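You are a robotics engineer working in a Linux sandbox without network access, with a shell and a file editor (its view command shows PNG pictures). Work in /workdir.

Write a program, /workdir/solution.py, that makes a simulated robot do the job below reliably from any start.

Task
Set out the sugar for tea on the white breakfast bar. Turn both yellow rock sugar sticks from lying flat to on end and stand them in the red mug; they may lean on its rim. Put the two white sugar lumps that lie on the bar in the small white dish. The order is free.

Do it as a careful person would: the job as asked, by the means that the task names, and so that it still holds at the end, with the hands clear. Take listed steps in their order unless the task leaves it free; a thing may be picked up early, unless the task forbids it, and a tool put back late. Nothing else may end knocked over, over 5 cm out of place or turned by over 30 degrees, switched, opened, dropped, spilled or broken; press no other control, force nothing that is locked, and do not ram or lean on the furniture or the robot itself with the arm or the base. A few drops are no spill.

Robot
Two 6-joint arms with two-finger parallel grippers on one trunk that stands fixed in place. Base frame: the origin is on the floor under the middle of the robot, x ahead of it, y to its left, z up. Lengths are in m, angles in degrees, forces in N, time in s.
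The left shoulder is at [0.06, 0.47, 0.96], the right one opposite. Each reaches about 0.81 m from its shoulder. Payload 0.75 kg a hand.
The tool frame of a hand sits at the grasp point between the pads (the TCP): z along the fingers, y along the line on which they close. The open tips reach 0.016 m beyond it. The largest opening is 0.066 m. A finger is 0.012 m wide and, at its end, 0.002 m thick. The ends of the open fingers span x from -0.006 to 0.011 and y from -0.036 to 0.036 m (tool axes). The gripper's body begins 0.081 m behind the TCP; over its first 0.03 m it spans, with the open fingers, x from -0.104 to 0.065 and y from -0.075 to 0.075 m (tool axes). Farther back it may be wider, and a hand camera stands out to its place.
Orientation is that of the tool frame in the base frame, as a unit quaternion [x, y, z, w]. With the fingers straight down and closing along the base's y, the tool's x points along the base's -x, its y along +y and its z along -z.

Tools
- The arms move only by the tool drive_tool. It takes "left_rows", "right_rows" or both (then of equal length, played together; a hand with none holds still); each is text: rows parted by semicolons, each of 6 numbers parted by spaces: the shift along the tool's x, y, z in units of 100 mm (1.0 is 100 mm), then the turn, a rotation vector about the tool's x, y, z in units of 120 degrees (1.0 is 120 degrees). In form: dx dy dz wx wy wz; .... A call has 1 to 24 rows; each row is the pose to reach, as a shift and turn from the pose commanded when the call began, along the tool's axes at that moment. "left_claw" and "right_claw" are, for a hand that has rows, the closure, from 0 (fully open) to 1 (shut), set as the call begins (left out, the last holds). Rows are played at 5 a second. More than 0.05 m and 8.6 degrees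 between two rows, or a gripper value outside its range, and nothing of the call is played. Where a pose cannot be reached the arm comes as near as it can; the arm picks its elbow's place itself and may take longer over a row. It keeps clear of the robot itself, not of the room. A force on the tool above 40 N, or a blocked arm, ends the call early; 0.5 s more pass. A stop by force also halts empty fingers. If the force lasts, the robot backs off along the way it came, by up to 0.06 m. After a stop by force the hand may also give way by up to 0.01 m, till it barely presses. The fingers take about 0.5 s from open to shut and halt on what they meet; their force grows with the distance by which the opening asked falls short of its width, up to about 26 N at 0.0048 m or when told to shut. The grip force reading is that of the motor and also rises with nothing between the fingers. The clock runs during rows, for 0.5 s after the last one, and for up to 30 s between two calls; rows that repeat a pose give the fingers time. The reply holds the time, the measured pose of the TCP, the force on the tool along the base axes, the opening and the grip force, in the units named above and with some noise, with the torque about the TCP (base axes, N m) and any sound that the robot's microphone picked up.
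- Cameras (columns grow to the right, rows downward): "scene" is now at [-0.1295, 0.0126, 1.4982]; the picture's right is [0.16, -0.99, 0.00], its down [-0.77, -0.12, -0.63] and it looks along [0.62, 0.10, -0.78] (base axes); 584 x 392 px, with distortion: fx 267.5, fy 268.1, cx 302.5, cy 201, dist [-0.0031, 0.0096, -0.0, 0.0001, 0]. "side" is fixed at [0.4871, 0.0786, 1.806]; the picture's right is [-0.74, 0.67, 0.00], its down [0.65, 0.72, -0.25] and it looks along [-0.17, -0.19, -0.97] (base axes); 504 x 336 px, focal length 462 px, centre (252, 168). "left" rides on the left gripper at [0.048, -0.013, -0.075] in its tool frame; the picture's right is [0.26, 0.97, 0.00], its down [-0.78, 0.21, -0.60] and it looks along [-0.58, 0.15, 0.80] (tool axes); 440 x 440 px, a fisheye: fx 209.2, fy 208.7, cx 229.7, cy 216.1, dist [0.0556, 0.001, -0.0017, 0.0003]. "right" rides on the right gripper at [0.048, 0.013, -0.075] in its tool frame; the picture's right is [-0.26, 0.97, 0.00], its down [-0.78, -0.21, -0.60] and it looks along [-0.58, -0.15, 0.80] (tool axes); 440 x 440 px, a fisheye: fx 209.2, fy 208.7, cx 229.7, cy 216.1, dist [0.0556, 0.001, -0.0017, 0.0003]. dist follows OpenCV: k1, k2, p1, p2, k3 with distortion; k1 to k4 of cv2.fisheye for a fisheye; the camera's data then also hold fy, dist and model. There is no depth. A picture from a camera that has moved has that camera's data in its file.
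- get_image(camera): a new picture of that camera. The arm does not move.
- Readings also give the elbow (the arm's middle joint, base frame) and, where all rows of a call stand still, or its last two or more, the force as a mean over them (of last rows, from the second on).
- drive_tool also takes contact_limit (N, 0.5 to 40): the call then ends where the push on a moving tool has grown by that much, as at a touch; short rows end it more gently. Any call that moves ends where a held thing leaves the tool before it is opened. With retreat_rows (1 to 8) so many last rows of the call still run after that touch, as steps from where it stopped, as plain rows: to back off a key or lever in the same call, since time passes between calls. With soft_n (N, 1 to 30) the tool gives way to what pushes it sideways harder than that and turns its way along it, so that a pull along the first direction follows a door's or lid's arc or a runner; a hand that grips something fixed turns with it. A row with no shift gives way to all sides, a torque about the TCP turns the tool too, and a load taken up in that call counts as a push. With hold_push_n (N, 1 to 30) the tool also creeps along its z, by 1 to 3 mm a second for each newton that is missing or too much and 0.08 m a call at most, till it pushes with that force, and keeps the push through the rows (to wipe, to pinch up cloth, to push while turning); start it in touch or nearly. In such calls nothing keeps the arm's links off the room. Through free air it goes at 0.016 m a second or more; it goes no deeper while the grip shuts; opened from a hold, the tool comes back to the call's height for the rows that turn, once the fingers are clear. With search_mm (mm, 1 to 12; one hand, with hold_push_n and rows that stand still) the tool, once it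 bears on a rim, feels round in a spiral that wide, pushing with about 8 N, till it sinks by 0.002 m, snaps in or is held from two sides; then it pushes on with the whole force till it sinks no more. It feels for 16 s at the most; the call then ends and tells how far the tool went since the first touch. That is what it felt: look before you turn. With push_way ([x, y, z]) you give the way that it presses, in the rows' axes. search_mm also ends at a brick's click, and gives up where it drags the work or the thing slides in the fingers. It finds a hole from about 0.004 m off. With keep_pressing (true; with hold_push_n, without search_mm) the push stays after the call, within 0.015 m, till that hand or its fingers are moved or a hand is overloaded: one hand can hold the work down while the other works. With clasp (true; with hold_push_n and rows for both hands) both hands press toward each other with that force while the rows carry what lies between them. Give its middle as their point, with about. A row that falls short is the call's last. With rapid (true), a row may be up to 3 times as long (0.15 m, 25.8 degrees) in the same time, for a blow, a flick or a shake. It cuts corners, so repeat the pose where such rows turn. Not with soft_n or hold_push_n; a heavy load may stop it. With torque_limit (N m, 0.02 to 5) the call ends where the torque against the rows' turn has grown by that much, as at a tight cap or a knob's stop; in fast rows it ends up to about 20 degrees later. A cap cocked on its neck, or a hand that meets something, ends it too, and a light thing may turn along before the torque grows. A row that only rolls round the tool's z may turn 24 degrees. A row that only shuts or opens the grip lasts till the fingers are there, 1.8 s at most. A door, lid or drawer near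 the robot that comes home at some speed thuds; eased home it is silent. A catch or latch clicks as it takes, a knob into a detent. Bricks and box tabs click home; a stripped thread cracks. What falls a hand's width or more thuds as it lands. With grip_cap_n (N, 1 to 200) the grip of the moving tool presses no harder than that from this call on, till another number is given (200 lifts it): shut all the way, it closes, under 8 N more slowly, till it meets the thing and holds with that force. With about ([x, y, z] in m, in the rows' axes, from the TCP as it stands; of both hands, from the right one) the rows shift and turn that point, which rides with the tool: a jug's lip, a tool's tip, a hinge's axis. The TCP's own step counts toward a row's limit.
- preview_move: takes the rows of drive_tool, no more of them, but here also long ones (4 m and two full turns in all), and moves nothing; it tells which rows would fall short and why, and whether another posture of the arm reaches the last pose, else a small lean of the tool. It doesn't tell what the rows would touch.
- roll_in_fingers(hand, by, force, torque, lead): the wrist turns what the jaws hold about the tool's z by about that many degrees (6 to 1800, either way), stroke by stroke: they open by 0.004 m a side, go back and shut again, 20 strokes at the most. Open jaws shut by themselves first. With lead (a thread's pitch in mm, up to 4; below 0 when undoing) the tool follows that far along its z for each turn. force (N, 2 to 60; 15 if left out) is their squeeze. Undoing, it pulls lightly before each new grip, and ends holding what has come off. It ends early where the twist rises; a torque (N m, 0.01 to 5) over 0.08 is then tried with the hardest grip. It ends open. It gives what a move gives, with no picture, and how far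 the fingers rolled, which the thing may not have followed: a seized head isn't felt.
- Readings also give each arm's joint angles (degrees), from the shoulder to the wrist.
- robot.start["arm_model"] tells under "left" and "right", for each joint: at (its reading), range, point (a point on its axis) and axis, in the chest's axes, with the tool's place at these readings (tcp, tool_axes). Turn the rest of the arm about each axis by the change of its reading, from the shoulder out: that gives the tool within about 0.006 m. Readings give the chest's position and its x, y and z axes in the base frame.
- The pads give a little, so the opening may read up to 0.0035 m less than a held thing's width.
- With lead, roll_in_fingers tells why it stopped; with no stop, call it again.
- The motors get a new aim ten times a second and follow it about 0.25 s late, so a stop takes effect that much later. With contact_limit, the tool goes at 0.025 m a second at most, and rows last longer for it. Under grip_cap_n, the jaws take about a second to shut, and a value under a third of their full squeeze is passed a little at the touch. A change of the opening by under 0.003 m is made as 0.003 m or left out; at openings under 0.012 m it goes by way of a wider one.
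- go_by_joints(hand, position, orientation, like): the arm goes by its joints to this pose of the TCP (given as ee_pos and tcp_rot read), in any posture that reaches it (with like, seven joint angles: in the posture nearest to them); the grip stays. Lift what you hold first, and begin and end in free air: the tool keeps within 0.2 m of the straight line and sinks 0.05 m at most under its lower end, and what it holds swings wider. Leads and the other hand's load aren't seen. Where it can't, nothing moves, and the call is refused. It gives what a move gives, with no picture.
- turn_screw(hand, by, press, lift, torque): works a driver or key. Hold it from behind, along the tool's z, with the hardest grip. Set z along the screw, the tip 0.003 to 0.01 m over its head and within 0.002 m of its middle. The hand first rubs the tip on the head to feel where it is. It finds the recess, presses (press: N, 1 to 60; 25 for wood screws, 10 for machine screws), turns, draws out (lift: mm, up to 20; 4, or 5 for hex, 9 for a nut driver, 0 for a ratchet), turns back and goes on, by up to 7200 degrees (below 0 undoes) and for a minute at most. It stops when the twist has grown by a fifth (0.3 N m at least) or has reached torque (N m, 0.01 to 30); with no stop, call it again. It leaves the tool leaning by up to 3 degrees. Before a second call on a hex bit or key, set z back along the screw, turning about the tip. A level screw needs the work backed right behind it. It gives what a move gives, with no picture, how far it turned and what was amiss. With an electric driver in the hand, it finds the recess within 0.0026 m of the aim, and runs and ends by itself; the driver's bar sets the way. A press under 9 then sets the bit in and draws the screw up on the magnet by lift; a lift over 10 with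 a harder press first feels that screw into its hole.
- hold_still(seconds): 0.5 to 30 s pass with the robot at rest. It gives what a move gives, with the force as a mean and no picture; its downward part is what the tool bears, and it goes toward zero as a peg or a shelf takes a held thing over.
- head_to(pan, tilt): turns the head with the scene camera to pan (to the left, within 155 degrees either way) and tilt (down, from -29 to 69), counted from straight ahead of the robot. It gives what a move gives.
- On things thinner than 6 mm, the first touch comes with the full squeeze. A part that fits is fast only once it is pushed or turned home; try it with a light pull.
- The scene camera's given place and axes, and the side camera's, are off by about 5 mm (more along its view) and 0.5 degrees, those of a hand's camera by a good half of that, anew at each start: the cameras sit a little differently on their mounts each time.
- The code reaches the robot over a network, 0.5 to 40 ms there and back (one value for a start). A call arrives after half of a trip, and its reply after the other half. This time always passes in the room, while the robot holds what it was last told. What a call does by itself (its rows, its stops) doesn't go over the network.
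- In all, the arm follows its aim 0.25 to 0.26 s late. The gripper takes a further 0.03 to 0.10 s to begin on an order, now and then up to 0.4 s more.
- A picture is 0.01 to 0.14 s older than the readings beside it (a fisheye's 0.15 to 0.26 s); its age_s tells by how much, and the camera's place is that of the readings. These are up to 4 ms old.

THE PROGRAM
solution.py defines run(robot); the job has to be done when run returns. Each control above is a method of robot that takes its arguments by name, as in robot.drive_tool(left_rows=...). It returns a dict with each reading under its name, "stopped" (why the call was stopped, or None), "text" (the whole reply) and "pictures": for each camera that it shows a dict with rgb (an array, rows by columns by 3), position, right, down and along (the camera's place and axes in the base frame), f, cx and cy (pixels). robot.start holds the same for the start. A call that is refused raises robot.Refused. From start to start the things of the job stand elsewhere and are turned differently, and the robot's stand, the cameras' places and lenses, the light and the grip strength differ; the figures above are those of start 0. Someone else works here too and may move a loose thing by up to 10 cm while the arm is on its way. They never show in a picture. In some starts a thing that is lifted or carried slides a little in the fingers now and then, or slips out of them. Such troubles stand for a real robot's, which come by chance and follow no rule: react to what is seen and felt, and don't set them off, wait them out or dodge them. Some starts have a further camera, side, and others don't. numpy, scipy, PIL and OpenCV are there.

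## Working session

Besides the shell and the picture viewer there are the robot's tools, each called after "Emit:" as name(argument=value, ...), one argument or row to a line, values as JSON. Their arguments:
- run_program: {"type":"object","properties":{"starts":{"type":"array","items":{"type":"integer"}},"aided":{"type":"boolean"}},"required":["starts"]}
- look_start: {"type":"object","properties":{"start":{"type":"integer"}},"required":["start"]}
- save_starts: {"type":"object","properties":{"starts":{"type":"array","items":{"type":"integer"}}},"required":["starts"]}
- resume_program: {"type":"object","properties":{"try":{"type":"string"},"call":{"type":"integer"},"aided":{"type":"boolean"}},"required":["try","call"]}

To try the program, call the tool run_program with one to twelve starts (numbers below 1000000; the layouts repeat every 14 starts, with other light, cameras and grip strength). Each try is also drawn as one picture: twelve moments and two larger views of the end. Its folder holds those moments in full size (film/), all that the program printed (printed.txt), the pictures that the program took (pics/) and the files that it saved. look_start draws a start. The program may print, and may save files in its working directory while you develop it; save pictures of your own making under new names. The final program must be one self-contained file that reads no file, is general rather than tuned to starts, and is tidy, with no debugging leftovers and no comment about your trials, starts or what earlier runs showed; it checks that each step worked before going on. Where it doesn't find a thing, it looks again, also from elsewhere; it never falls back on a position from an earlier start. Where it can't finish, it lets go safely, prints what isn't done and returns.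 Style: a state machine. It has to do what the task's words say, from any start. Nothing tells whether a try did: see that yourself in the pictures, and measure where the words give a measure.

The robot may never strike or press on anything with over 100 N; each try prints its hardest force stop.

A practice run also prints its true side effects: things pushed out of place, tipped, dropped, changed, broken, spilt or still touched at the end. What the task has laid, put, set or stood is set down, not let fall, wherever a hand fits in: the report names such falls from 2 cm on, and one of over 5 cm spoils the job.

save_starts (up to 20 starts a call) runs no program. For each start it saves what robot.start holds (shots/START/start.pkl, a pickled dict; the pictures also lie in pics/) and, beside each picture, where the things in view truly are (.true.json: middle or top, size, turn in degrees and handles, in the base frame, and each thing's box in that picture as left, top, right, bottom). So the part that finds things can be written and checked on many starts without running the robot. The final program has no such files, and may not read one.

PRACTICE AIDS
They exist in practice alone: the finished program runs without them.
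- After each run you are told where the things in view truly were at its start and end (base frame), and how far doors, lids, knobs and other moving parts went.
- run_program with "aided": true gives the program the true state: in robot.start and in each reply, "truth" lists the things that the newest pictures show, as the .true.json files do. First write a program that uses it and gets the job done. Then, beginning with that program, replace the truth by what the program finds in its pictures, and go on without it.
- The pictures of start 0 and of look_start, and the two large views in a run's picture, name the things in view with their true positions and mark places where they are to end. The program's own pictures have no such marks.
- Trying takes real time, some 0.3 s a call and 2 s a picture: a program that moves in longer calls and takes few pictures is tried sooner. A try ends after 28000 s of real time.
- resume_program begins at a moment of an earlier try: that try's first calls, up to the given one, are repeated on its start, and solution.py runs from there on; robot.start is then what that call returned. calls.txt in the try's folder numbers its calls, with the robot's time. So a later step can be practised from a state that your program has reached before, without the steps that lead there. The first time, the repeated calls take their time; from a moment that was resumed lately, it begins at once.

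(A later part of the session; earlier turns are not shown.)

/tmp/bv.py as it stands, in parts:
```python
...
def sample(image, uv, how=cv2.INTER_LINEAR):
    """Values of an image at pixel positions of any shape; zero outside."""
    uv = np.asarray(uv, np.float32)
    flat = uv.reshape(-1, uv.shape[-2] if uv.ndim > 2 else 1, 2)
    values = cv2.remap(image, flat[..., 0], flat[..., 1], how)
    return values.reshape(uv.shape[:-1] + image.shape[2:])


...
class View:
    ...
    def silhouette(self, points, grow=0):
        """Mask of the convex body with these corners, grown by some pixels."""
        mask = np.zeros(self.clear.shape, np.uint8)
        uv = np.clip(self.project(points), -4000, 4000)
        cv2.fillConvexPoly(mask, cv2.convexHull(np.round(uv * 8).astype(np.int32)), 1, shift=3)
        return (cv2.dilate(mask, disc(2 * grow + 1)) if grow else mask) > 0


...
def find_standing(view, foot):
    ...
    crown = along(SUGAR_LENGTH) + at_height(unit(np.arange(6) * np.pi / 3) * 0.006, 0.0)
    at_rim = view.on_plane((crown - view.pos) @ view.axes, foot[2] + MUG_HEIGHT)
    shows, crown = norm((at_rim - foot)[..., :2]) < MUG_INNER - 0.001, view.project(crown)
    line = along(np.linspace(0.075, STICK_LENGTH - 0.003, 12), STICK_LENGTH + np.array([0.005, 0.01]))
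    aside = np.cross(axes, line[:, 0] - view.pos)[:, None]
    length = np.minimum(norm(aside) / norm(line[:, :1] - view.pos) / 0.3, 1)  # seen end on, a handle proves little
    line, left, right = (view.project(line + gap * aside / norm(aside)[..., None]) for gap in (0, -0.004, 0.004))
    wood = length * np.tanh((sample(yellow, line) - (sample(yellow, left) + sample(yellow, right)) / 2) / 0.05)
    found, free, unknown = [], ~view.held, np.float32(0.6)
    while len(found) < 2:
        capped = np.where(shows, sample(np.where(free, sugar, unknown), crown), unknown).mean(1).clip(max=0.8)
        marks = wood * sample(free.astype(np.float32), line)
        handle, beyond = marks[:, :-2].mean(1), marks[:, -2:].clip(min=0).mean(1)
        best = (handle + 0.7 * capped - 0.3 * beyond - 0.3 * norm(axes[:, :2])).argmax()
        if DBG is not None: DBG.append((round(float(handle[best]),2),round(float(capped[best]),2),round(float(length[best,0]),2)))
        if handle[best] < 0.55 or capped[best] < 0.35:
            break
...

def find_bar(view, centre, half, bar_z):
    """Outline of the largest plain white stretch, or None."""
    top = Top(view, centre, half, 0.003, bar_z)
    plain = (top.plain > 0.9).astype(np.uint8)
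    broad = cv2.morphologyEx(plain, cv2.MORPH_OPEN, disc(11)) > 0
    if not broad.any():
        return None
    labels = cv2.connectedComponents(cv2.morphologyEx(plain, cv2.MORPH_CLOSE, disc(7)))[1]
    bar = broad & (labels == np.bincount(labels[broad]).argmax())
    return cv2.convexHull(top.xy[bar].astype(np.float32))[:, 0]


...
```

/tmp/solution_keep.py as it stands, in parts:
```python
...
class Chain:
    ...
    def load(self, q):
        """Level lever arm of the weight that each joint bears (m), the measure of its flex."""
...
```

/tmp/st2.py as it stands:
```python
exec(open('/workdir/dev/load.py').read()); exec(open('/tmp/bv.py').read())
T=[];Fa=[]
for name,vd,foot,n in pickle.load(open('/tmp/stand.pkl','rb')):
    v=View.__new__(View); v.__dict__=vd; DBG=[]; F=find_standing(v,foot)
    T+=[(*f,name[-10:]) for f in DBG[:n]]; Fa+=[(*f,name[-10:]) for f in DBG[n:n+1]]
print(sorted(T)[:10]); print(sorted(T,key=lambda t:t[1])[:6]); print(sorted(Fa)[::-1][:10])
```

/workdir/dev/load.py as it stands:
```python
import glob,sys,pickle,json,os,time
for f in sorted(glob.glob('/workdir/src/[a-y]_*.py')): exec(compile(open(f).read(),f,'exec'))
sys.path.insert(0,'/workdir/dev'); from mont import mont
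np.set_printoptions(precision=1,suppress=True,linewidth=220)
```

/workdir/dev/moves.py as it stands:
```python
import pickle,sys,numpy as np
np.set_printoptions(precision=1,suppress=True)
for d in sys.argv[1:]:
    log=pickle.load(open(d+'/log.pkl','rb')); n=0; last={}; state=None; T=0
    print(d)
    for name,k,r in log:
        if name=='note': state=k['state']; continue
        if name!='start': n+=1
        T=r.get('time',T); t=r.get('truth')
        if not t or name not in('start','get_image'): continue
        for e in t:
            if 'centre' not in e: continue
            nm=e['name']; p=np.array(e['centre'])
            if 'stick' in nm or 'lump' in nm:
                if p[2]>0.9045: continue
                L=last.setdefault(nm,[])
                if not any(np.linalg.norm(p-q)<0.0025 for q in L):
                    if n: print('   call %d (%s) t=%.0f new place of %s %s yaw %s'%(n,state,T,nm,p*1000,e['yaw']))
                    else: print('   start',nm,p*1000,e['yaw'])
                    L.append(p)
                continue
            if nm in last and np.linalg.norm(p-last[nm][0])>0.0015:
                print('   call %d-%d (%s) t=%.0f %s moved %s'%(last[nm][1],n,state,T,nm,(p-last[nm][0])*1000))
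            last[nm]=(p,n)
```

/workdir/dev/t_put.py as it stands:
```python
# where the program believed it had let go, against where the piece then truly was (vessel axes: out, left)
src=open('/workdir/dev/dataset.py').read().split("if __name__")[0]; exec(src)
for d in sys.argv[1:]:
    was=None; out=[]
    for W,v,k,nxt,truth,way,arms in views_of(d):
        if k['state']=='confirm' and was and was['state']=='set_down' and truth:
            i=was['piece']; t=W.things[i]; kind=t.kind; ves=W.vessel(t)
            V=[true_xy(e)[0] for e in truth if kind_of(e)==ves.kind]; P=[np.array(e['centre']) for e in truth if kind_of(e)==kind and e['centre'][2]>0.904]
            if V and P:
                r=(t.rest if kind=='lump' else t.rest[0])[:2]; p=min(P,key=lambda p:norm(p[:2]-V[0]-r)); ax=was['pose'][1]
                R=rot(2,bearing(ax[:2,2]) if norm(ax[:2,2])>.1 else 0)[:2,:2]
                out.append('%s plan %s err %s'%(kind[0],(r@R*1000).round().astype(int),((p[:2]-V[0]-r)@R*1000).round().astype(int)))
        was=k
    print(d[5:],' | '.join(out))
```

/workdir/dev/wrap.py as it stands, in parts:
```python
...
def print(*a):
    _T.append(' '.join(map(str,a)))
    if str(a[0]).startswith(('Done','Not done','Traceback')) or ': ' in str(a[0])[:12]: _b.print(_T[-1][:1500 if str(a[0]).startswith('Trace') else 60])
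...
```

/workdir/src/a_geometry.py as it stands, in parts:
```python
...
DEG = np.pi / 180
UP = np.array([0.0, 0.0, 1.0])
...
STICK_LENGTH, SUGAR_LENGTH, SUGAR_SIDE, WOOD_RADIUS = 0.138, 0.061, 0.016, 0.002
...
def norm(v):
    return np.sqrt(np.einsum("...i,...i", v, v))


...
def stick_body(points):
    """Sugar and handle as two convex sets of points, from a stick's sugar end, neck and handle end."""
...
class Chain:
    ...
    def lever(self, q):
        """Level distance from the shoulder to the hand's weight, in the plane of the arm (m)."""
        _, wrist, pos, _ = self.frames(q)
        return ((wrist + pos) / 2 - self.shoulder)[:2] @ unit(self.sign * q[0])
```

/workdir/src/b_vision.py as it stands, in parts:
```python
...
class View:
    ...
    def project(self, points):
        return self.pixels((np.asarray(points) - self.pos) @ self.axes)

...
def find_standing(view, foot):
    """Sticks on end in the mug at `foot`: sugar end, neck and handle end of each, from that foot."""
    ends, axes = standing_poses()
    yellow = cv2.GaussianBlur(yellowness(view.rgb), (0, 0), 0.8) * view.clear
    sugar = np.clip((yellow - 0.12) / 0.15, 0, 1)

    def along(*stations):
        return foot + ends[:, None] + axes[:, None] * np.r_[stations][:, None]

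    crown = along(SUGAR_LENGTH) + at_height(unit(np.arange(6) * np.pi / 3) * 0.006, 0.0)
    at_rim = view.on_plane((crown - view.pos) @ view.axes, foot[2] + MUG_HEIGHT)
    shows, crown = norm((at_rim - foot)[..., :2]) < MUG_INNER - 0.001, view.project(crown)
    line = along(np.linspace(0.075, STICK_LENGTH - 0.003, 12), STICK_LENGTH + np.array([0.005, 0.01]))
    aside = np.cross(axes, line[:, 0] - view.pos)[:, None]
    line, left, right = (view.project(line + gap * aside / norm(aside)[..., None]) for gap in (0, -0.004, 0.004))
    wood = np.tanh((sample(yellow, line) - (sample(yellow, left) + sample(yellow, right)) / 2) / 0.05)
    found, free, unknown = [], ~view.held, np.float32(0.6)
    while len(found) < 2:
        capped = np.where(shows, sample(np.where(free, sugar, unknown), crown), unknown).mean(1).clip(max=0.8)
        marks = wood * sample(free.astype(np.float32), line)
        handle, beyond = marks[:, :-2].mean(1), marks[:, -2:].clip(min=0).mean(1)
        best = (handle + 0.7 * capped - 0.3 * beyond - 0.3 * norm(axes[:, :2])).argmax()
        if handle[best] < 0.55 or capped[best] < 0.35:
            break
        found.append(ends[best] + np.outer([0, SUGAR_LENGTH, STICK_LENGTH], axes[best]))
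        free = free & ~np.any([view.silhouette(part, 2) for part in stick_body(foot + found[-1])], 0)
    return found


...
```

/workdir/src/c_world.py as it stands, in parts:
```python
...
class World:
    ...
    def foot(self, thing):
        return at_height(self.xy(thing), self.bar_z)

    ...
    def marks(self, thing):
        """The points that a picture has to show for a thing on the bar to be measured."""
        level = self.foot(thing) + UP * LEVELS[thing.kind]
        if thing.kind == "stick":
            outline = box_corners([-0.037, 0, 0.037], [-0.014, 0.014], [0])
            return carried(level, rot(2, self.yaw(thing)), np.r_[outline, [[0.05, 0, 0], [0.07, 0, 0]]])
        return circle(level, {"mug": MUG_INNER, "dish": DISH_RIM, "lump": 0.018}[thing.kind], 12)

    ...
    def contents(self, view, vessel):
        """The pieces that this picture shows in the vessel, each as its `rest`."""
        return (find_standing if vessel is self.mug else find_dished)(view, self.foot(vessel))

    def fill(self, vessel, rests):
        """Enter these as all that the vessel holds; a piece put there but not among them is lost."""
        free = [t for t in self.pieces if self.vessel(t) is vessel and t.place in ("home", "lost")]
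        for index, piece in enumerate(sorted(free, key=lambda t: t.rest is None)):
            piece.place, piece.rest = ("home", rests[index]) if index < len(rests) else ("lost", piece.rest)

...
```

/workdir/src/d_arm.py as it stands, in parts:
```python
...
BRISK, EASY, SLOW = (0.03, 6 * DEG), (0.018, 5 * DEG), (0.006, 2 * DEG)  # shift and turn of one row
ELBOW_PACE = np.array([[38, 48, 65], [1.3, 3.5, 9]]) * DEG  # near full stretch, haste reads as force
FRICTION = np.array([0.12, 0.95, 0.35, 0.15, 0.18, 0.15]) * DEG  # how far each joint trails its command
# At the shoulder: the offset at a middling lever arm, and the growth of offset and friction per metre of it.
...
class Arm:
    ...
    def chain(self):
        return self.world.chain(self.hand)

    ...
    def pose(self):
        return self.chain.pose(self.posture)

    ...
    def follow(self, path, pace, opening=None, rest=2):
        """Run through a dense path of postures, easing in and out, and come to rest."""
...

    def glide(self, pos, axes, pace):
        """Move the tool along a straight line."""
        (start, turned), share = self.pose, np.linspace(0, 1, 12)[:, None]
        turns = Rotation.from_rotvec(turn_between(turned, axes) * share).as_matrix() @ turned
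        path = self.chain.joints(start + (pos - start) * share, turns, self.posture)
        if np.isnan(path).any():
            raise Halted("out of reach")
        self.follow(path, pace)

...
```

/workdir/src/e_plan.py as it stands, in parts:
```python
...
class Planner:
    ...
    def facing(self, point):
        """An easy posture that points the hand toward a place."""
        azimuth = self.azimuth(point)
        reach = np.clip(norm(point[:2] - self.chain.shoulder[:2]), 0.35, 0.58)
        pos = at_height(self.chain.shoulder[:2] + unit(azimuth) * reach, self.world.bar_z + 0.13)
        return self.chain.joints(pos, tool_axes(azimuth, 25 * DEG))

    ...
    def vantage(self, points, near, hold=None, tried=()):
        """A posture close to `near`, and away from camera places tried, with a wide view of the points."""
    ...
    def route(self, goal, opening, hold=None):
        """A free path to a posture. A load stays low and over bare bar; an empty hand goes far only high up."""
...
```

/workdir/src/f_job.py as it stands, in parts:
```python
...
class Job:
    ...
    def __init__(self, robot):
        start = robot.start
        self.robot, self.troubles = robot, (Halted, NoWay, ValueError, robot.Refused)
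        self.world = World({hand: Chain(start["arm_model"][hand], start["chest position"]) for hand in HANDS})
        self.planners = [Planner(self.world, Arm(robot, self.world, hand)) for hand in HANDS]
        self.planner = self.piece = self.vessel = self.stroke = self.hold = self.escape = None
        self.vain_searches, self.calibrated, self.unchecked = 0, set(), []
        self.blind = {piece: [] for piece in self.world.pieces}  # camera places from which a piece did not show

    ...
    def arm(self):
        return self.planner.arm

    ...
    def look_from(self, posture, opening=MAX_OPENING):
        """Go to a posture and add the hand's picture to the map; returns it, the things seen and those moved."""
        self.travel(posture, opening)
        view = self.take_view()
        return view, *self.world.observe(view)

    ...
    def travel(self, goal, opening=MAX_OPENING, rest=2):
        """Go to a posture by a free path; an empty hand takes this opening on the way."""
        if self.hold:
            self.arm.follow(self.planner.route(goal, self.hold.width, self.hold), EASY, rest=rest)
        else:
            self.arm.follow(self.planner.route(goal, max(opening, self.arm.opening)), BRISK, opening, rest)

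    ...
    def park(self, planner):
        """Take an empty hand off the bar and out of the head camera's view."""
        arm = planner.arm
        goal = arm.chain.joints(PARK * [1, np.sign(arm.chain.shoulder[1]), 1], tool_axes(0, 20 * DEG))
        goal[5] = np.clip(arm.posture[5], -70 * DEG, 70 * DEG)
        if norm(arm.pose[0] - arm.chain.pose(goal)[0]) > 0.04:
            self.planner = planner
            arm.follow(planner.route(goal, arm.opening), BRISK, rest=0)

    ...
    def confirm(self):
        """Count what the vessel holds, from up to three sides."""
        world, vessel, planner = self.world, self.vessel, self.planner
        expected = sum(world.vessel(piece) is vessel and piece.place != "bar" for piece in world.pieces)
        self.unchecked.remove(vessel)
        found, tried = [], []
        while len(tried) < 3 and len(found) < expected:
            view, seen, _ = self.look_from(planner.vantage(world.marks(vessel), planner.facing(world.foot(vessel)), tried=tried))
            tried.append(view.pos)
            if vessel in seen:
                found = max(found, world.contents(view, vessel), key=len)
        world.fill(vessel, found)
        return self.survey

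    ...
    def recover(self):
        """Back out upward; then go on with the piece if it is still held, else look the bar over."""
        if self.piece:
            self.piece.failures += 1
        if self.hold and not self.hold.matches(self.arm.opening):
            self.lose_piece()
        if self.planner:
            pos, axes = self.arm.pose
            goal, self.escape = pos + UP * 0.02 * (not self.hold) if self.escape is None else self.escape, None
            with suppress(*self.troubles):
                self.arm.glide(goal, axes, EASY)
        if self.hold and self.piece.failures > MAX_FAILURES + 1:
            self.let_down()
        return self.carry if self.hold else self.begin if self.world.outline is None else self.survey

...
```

```bash
cd /workdir && python3 - <<'E'
s=open('/tmp/bv.py').read()
a=s.index('    found, free, unknown = '); b=s.index('def find_bar')
s=s[:a]+'''    found, sugar, wood = [], np.where(view.held, 0.6, sugar).astype(np.float32), wood * (1 - covered(view.held, line))
    while len(found) < 2:
        capped = np.where(shows, sample(sugar, crown), 0.6).mean(1).clip(max=0.8)  # a hidden top counts as fair
        handle, beyond = wood[:, :-2].mean(1), wood[:, -2:].clip(min=0).mean(1)
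        best = (handle + 0.7 * capped - 0.3 * beyond - 0.3 * norm(axes[:, :2])).argmax()
        if DBG is not None: DBG.append((round(float(handle[best]),2),round(float(capped[best]),2),round(float(length[best,0]),2)))
        if handle[best] < 0.55 or capped[best] < 0.35:
            break
        found.append(ends[best] + np.outer([0, SUGAR_LENGTH, STICK_LENGTH], axes[best]))
        head, shaft = (view.silhouette(part, 2) for part in stick_body(foot + found[-1]))
        sugar[head | shaft] = 0.6
        wood = np.where(covered(head, line), 0.45 * length, wood) * (1 - covered(shaft, line))
    return found


def covered(mask, uv):
    return sample(mask.astype(np.uint8), uv, cv2.INTER_NEAREST)


'''+s[b:]
open('/tmp/bv.py','w').write(s)
E
OMP_NUM_THREADS=1 python3 /tmp/st2.py
```

```text
[(0.45, 0.78, 1.0, 'start0:244'), (0.46, 0.79, 1.0, 'start0:179'), (0.47, 0.6, 1.0, 'start1:321'), (0.47, 0.76, 1.0, 'start8:158'), (0.49, 0.67, 1.0, 'start0:183'), (0.56, 0.75, 1.0, 'tart11:150'), (0.72, 0.6, 1.0, 'start1:258'), (0.74, 0.5, 1.0, 'start1:331'), (0.76, 0.6, 1.0, 'start1:286'), (0.78, 0.8, 1.0, 'tart11:152')]
[(0.88, 0.42, 1.0, 'tart11:150'), (0.93, 0.49, 1.0, 'start0:181'), (0.74, 0.5, 1.0, 'start1:331'), (0.92, 0.53, 0.96, 'start7:231'), (0.89, 0.56, 1.0, 'start1:256'), (0.72, 0.6, 1.0, 'start1:258')]
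[(0.49, 0.6, 1.0, 'start3:166'), (0.46, 0.6, 1.0, 'start2:115'), (0.45, 0.6, 1.0, 'tart12:142'), (0.45, 0.6, 1.0, 'tart11:127'), (0.45, 0.6, 1.0, 'start8:140'), (0.45, 0.6, 1.0, 'start6:262'), (0.45, 0.6, 1.0, 'start3:154'), (0.45, 0.6, 1.0, 'start3:109'), (0.45, 0.6, 1.0, 'start2:177'), (0.45, 0.6, 1.0, '_start1:82')]
```

```bash
cd /workdir && python3 - <<'E'
def sub(f,a,b):
    s=open(f).read(); assert s.count(a)==1,(f,a,s.count(a)); open(f,'w').write(s.replace(a,b))
sub('src/b_vision.py','''    aside = np.cross(axes, line[:, 0] - view.pos)[:, None]
    line, left, right = (view.project(line + gap * aside / norm(aside)[..., None]) for gap in (0, -0.004, 0.004))
    wood = np.tanh((sample(yellow, line) - (sample(yellow, left) + sample(yellow, right)) / 2) / 0.05)
''','''    aside = np.cross(axes, line[:, 0] - view.pos)[:, None]
    length = np.minimum(norm(aside) / norm(line[:, :1] - view.pos) / 0.3, 1)  # seen end on, a handle proves little
    line, left, right = (view.project(line + gap * aside / norm(aside)[..., None]) for gap in (0, -0.004, 0.004))
    wood = length * np.tanh((sample(yellow, line) - (sample(yellow, left) + sample(yellow, right)) / 2) / 0.05)
''')
sub('src/f_job.py','''        found, tried = [], []
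        while len(tried) < 3 and len(found) < expected:
            view, seen, _ = self.look_from(planner.vantage(world.marks(vessel), planner.facing(world.foot(vessel)), tried=tried))
            tried.append(view.pos)
            if vessel in seen:
                found = max(found, world.contents(view, vessel), key=len)
        world.fill(vessel, found)
''','''        found, tried = [], self.blind[vessel]
        for _ in range(3):
            near = planner.facing(world.foot(vessel))
            view, seen, _ = self.look_from(planner.vantage(world.marks(vessel), near, tried=tried[-4:]))
            tried.append(view.pos)
            if vessel in seen:
                found = max(found, world.contents(view, vessel), key=len)
            if len(found) >= expected:
                tried.clear()
                break
        world.fill(vessel, found)
''')
sub('src/f_job.py','''        self.blind = {piece: [] for piece in self.world.pieces}  # camera places from which a piece did not show''',
'''        self.blind = {thing: [] for thing in self.world.things}  # camera places from which a thing did not show''')
sub('src/d_arm.py','''    def glide(self, pos, axes, pace):''','''    def sweep(self, path, pace, opening=None, rest=2):
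        """Follow a path through free air. From near full stretch the shoulder rises before the elbow
        bends, as the friction of both together would read as a blow."""
        bent = np.minimum(path[:, 2], STRETCHED).argmax()
        if path[bent, 2] > path[0, 2] + DEG and path[bent, 1] < path[0, 1]:
            raised = np.r_[path[0, 0], path[bent, 1] - 2 * DEG, path[0, 2:]]
            path = np.r_[np.linspace(path[0], raised, 8), np.linspace(raised, path[bent], 8), path[bent:]]
        self.follow(path, pace, opening, rest)

    def lift(self, height):
        """Raise the hand by the shoulder alone."""
        turn = height / max(self.chain.lever(self.posture), 0.25)
        self.follow(np.linspace(self.posture, self.posture - [0, turn, 0, 0, 0, 0], 4), EASY)

    def glide(self, pos, axes, pace):''')
sub('src/d_arm.py','''FRICTION = np''','''STRETCHED = 58 * DEG
FRICTION = np''')
sub('src/f_job.py','self.arm.follow(self.planner.route(goal, self.hold.width','self.arm.sweep(self.planner.route(goal, self.hold.width')
sub('src/f_job.py','self.arm.follow(self.planner.route(goal, max(','self.arm.sweep(self.planner.route(goal, max(')
sub('src/f_job.py','arm.follow(planner.route(goal, arm.opening)','arm.sweep(planner.route(goal, arm.opening)')
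sub('src/f_job.py','''        if self.planner:
            pos, axes = self.arm.pose
            goal, self.escape = pos + UP * 0.02 * (not self.hold) if self.escape is None else self.escape, None
            with suppress(*self.troubles):
                self.arm.glide(goal, axes, EASY)
''','''        escape, self.escape = self.escape, None
        with suppress(*self.troubles):
            if escape is not None:
                self.arm.glide(escape, self.arm.pose[1], EASY)
            elif self.planner and not self.hold:
                self.arm.lift(0.02)
''')
E
cat runs/015_start3/trace.txt | cut -c1-200 | tail -32;  python3 dev/moves.py runs/015_start[02356]
```

```text
 141 gras r --HHsH 0.2 
 146 down c5.1  tilt 35 left [-0.1 -0.4 -0.6] lag [1 0 1] side 2
 151 gras r --HHHH 0.0 
   refit [-1.4  0.   2. ] -2
 155 carr r m-HHHH 0.4 
   holds [[12, 0, 5, -4]]
   refit [ 1.5  0.  -7.6] 6
 158 set_ r m-HHHH 1.6 
   holds []
set_down: something is in the way
[163 t=331] recover right 4
   refit [-2.5  0.   3.9] -4
 167 carr r m-HHHH 0.5 
   holds [[6, 0, 13, -4]]
   refit [  2.6   0.  -10.3] 9
 170 set_ r m-HHHH 0.4 
   holds []
   refit [-1.9  0.   9.3] -8
 173 carr r m-HHHH 2.1 
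   holds [[12, -3, 12, -3]]
 176 set_ r mdHHHH 2.0 
   holds [[6, -6, 14, -4]]
 184 down c4.4  tilt 51 left [ 0.3 -1.   0.1] lag [ 0  1 -1  0  1  0  1  0] side 1
[188 t=374] confirm right 4
 190 conf r m?HHHH 0.2 
   holds [[-12, 6, -12, 6], [6, -3, 14, -5]]
[192 t=381] review  4
[192 t=381] confirm left 
 194 conf l -dHHHH 0.2 
   holds [[11, -9], [-5, 6]]
Done: both sticks stand in the mug and both lumps lie in the dish.
t 391.6
runs/015_start0
   start rock sugar stick [ 384. -160.  903.] -90.0
   start rock sugar stick [ 436. -116.  903.] 89.0
   start sugar lump [405. -78. 902.] 27.0
   start sugar lump [395.  23. 902.] 10.0
   call 89 (grasp) t=163 new place of rock sugar stick [ 441. -117.  903.] yaw 88.0
   call 105 (grasp) t=203 new place of rock sugar stick [ 379. -160.  903.] yaw -91.0
runs/015_start2
   start rock sugar stick [ 484. -156.  903.] 171.0
   start rock sugar stick [ 380. -104.  903.] -106.0
   start sugar lump [ 528. -140.  902.] -124.0
   start sugar lump [390. 115. 902.] 122.0
   call 71-75 (set_down) t=170 ground walnut dish moved [-1. -2.  0.]
   call 161 (set_down) t=349 new place of rock sugar stick [ 464. -169.  903.] yaw -150.0
runs/015_start3
   start rock sugar stick [ 483. -229.  903.] 159.0
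   start rock sugar stick [ 390. -193.  903.] 8.0
   start sugar lump [439.  73. 902.] -174.0
   start sugar lump [460.   5. 902.] -82.0
   call 137 (set_down) t=270 new place of rock sugar stick [ 441. -236.  903.] yaw -94.0
runs/015_start5
   start rock sugar stick [ 406. -197.  903.] -106.0
   start rock sugar stick [ 284. -224.  903.] 3.0
   start sugar lump [367. -27. 902.] 175.0
   start sugar lump [355. -98. 902.] -44.0
runs/015_start6
   start rock sugar stick [ 354. -272.  903.] 65.0
   start rock sugar stick [ 472. -102.  903.] 64.0
   start sugar lump [ 378. -175.  902.] 141.0
   start sugar lump [387.  -8. 902.] -1.0
   call 75 (inspect) t=152 new place of rock sugar stick [ 443. -244.  903.] yaw 66.0
   call 105 (set_down) t=220 new place of rock sugar stick [ 396. -203.  903.] yaw -173.0
```

```bash
cd /workdir && export OMP_NUM_THREADS=1; sed -i 's/    if k\[.n.\] not in want: continue/    if k["n"]-(1 if v.hand and k["hold"] and k["n"] not in want else 0)*-1 not in want or not v.hand: continue/' dev/pics.py; python3 dev/pics.py runs/015_start3 155 158 167 170 173 176; python3 dev/steps.py runs/015_start3 156 165; cat dev/t_inhand.py; python3 dev/t_put.py runs/015*
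```

```text
156 t320.5 tip [ 572.7 -219.6 1096.1] row [-21.9  55.6  18. ] F [1.9, 2.9, 6.5] open 2.0 q [ 35.9  12.8  81.3 -44.1  50.   68.2] {}
159 t324.6 tip [ 583.  -217.9 1075.8] row [ 12.   -0.7 -13.8] F [-7.7, -3.6, 0.4] open 2.0 q [ 35.4  15.3  81.8 -46.2  48.1  70.9] {}
160 t326.1 tip [ 584.2 -216.8 1067.9] row [ 1.2 -2.  -9.5] F [3.0, 3.2, 6.4] open 2.0 q [ 35.2  15.4  83.4 -47.8  46.1  73.4] {}
161 t327.9 tip [ 584.3 -218.2 1058.7] row [  0.8  -2.6 -10.9] F [2.8, 3.6, 5.5] open 2.0 q [ 35.2  15.8  84.5 -49.1  45.7  75.3] {}
162 t329.6 tip [ 585.4 -218.  1055.4] row [  1.1  -2.2 -12.4] F [5.2, 6.3, 13.2] open 2.0 q [ 35.3  15.8  86.  -52.2  44.4  77.9] {}
163 t331.1 tip [ 584.3 -216.6 1054.8] row [-0.7 -0.5 -6.5] F [5.9, 7.2, 15.3] open 2.0 q [ 35.4  15.7  86.  -51.8  44.3  78. ] {}
164 t332.9 tip [ 583.  -218.9 1080.1] row [-6.7  6.5 64.1] F [-0.8, 0.2, -9.4] open 2.0 q [ 35.2  14.9  81.5 -45.5  48.2  70.4] {}
165 t336.6 tip [ 551.3 -277.5 1025. ] row [-70.  -15.6 -35.2] F [-21.8, -9.9, -9.9] open 2.0 q [ 25.2  29.3  52.6 -10.5  90.9  65.2] {}
# the held stick's true middle in tool axes against the program's belief
src=open('/workdir/dev/dataset.py').read().split("if __name__")[0]; exec(src)
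for d in sys.argv[1:]:
    for W,v,k,nxt,truth,way,arms in views_of(d):
        if not k['hold'] or k['piece']<4 or not truth or not v.hand: continue
        pos,ax=k['pose']; hp,ha,w=k['hold']; mid=hp+ha[:,0]*0.0385
        T=[(np.array(e['centre'])-pos)@ax for e in truth if kind_of(e)=='stick']
        if not T: continue
        t=min(T,key=lambda t:norm(t-mid))
        print(d[-2:],k['n'],k['state'],'true',t*1000,'belief',mid*1000,'err',(mid-t)*1000,'open %.1f'%(arms[k['hand']].opening*1000))
015_start0 l plan [13  1] err [-2  0] | l plan [-13  -1] err [1 0] | s plan [ 7 11] err [ 4 -2] | s plan [-11  12] err [-3 -2]
015_start1 l plan [13  1] err [4 2] | s plan [9 9] err [-1 -3] | s plan [ -6 -11] err [-3 -3]
015_start2 l plan [13  0] err [4 0] | l plan [11  6] err [3 2] | s plan [ 9 -8] err [-5  0] | s plan [-4 16] err [-3  1]
015_start3 l plan [13  1] err [2 0] | l plan [-13   0] err [5 0] | s plan [  6 -10] err [-2  0] | s plan [-5 15] err [ 0 -2]
015_start4 l plan [12 -3] err [-6  2] | l plan [-13   0] err [-7  2]
015_start5 l plan [13  1] err [ 1 -1] | l plan [-13   0] err [3 2] | s plan [ 4 14] err [ 2 -1] | s plan [-12 -12] err [ 0 -1]
015_start6 l plan [13  0] err [1 0] | l plan [12  2] err [ 4 -1] | s plan [12  0] err [ 3 -1] | s plan [-17  -3] err [-1  0]
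```

View /tmp/m.png

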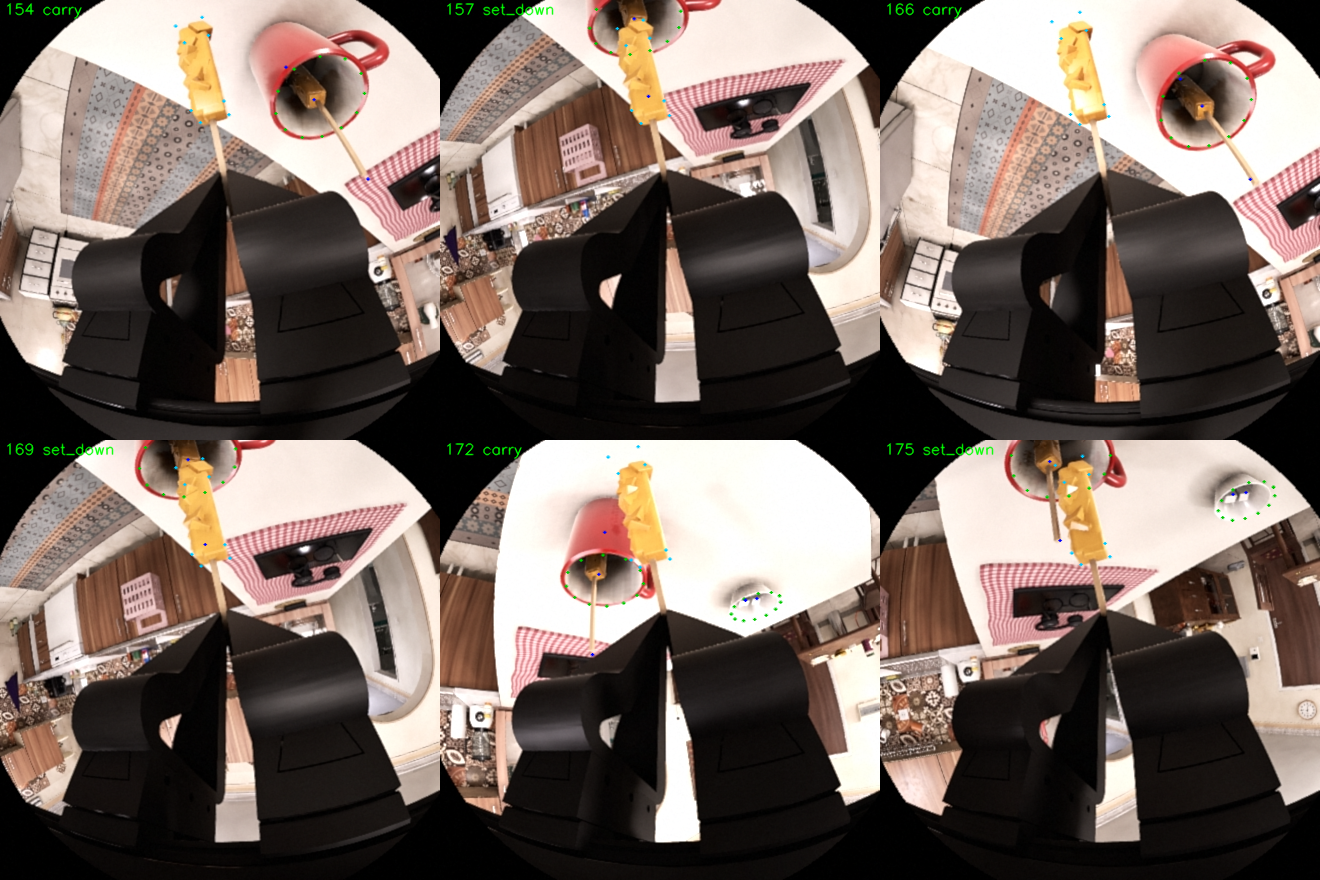

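```bash
cd /workdir && export OMP_NUM_THREADS=1; python3 dev/steps.py runs/015_start1 236 255;  python3 dev/pics.py runs/015_start1 236 239 251 62 65 77; python3 dev/t_inhand.py runs/015_start1; python3 - <<'E'
import pickle
log=pickle.load(open('/workdir/runs/015_start1/log.pkl','rb'))
n=0
for name,k,r in log:
    if name in('note','start'): continue
    n+=1
    if 233<=n<=258 and r.get('truth') and name=='get_image': print(n,[(e['name'][:5],e.get('top',e.get('centre')),e['yaw']) for e in r['truth'] if 'mug' in e['name'] and 'top' in e or 'stick' in e['name']])
E
```

```text
237 t503.3 tip [ 657.6 -152.  1099.6] row [39.2 86.7 18.2] F [-18.1, -13.9, -5.6] open 1.9 q [ 38.3  36.9  45.7 -47.8  53.6  58.1] {}
240 t506.9 tip [ 658.  -149.6 1086. ] row [  0.   -0.5 -19.1] F [1.7, 2.4, 5.6] open 1.9 q [ 38.5  37.   48.2 -49.7  52.1  61.3] {}
241 t508.6 tip [ 657.9 -149.1 1072.7] row [  0.8  -1.4 -13.3] F [4.5, 2.6, 8.1] open 1.9 q [ 38.5  37.1  50.4 -50.9  50.9  63.2] {}
242 t510.3 tip [ 658.  -150.  1060.7] row [ 0.2 -1.7 -8.8] F [6.0, 5.6, 7.2] open 1.9 q [ 38.4  36.9  53.  -53.   49.4  65.9] {}
243 t512.1 tip [ 657.9 -148.8 1049. ] row [  0.9  -0.5 -15.4] F [3.6, 4.1, 7.5] open 1.9 q [ 38.5  37.1  54.9 -54.4  48.1  67.6] {}
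244 t513.8 tip [ 657.7 -148.7 1035.7] row [  0.5  -1.4 -12.3] F [4.0, 3.2, 6.9] open 1.9 q [ 38.5  37.3  56.9 -56.1  46.8  70.3] {}
245 t515.5 tip [ 657.9 -150.  1022.1] row [  0.5  -1.1 -11.6] F [5.6, 4.9, 6.5] open 1.9 q [ 38.4  37.7  58.9 -58.5  45.8  73.9] {}
246 t517.1 tip [ 658.2 -150.2 1013.5] row [  0.6  -0.7 -10.2] F [1.1, 1.1, 5.3] open 1.9 q [ 38.4  38.1  60.  -59.9  45.1  75.6] {}
247 t518.8 tip [ 657.8 -150.5 1001.8] row [  0.4  -0.6 -12.1] F [3.7, 4.8, 5.9] open 1.9 q [ 38.4  38.5  61.6 -61.8  44.2  78. ] {}
248 t519.8 tip [ 657.5 -150.2  996.1] row [ 0.5 -0.1 -1.7] F [-2.4, -0.3, 2.6] open 1.9 q [ 38.2  38.4  62.5 -62.1  43.1  78.6] {}
249 t520.7 tip [ 658.3 -151.9  998.8] row [0.8 1.4 8.3] F [-9.9, -8.2, -0.1] open 1.9 q [ 38.2  38.5  62.  -62.1  43.8  78.2] {}
250 t521.7 tip [ 658.8 -150.2  999.6] row [0.2 2.1 1.8] F [-8.7, -6.0, 0.4] open 1.9 q [ 38.2  38.5  61.9 -62.   43.4  78. ] {}
253 t523.6 tip [ 659.1 -150.2  999.9] row [0. 0. 0.] F [-6.3, -5.3, 0.9] open 18.1 q [ 38.3  38.6  61.7 -62.2  43.5  78.4] {'stick4': 12.8}
254 t525.4 tip [ 618.7 -150.8 1015.8] row [-44.1  -4.9  34.9] F [19.9, 15.1, -0.3] open 18.1 q [ 41.2  31.1  71.7 -65.   45.4  82.8] {}
255 t528.6 tip [ 633.2 -175.7 1046.2] row [39.1 -1.6 26.7] F [3.9, 3.0, -4.4] open 65.9 q [27.  34.8 46.1  0.4 61.8  2.3] {}
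t1 57 grasp true [30.2 -2.4 23.4] belief [30.2  0.  23.9] err [0.  2.4 0.4] open 1.9
t1 61 carry true [27.8  1.4 21.8] belief [27.5  0.  22.6] err [-0.3 -1.4  0.8] open 1.9
t1 64 set_down true [25.3  2.6 23. ] belief [27.5  0.  22.6] err [ 2.2 -2.6 -0.4] open 1.9
t1 77 set_down true [25.2  2.1 22.6] belief [27.5  0.  22.6] err [ 2.3 -2.1 -0. ] open 1.9
t1 78 set_down true [25.2  2.1 22.6] belief [27.5  0.  22.6] err [ 2.3 -2.1 -0. ] open 1.9
t1 205 grasp true [-32.5   2.4  25.9] belief [-31.4   0.   27.7] err [ 1.1 -2.4  1.7] open 15.1
t1 208 set_down true [-29.5   3.4  25.4] belief [-34.1   0.   28.9] err [-4.6 -3.4  3.6] open 15.1
t1 216 set_down true [-30.7   3.3  25. ] belief [-34.1   0.   28.9] err [-3.4 -3.3  3.9] open 15.1
t1 232 grasp true [32.4  2.7 27.3] belief [29.   0.  26.4] err [-3.3 -2.7 -0.9] open 1.9
t1 235 carry true [28.3  3.4 22.9] belief [29.   0.  26.4] err [ 0.8 -3.4  3.5] open 1.9
t1 238 set_down true [26.1  2.6 24.1] belief [28.5  0.  27.3] err [ 2.4 -2.6  3.2] open 1.9
t1 251 set_down true [24.7  2.3 25.9] belief [28.5  0.  27.3] err [ 3.8 -2.3  1.4] open 1.9
t1 252 set_down true [24.7  2.3 25.9] belief [28.5  0.  27.3] err [ 3.8 -2.3  1.4] open 1.9
233 [('rock ', [0.681, -0.125, 0.97], 103.0), ('mug', [0.675, -0.133, 0.901], -105.0), ('rock ', [0.426, -0.101, 0.94], 47.0)]
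235 [('rock ', [0.681, -0.125, 0.97], 103.0), ('mug', [0.675, -0.133, 0.901], -105.0), ('rock ', [0.593, -0.228, 1.049], 88.0)]
236 [('rock ', [0.681, -0.125, 0.97], 103.0), ('mug', [0.675, -0.133, 0.901], -105.0), ('rock ', [0.593, -0.228, 1.049], 88.0)]
238 [('rock ', [0.681, -0.125, 0.97], 103.0), ('mug', [0.675, -0.133, 0.901], -105.0), ('rock ', [0.655, -0.149, 1.075], 88.0)]
239 [('rock ', [0.681, -0.125, 0.97], 103.0), ('mug', [0.675, -0.133, 0.901], -105.0), ('rock ', [0.655, -0.149, 1.075], 88.0)]
251 [('rock ', [0.677, -0.126, 0.97], 106.0), ('mug', [0.671, -0.135, 0.901], -102.0), ('rock ', [0.658, -0.148, 0.976], 88.0)]
252 [('rock ', [0.677, -0.126, 0.97], 106.0), ('mug', [0.671, -0.135, 0.901], -102.0), ('rock ', [0.658, -0.148, 0.976], 88.0)]
256 [('rock ', [0.677, -0.126, 0.97], 106.0), ('mug', [0.671, -0.135, 0.901], -102.0), ('rock ', [0.662, -0.149, 0.97], 88.0)]
258 [('rock ', [0.677, -0.126, 0.97], 106.0), ('mug', [0.671, -0.135, 0.901], -102.0), ('rock ', [0.662, -0.149, 0.97], 88.0)]
```

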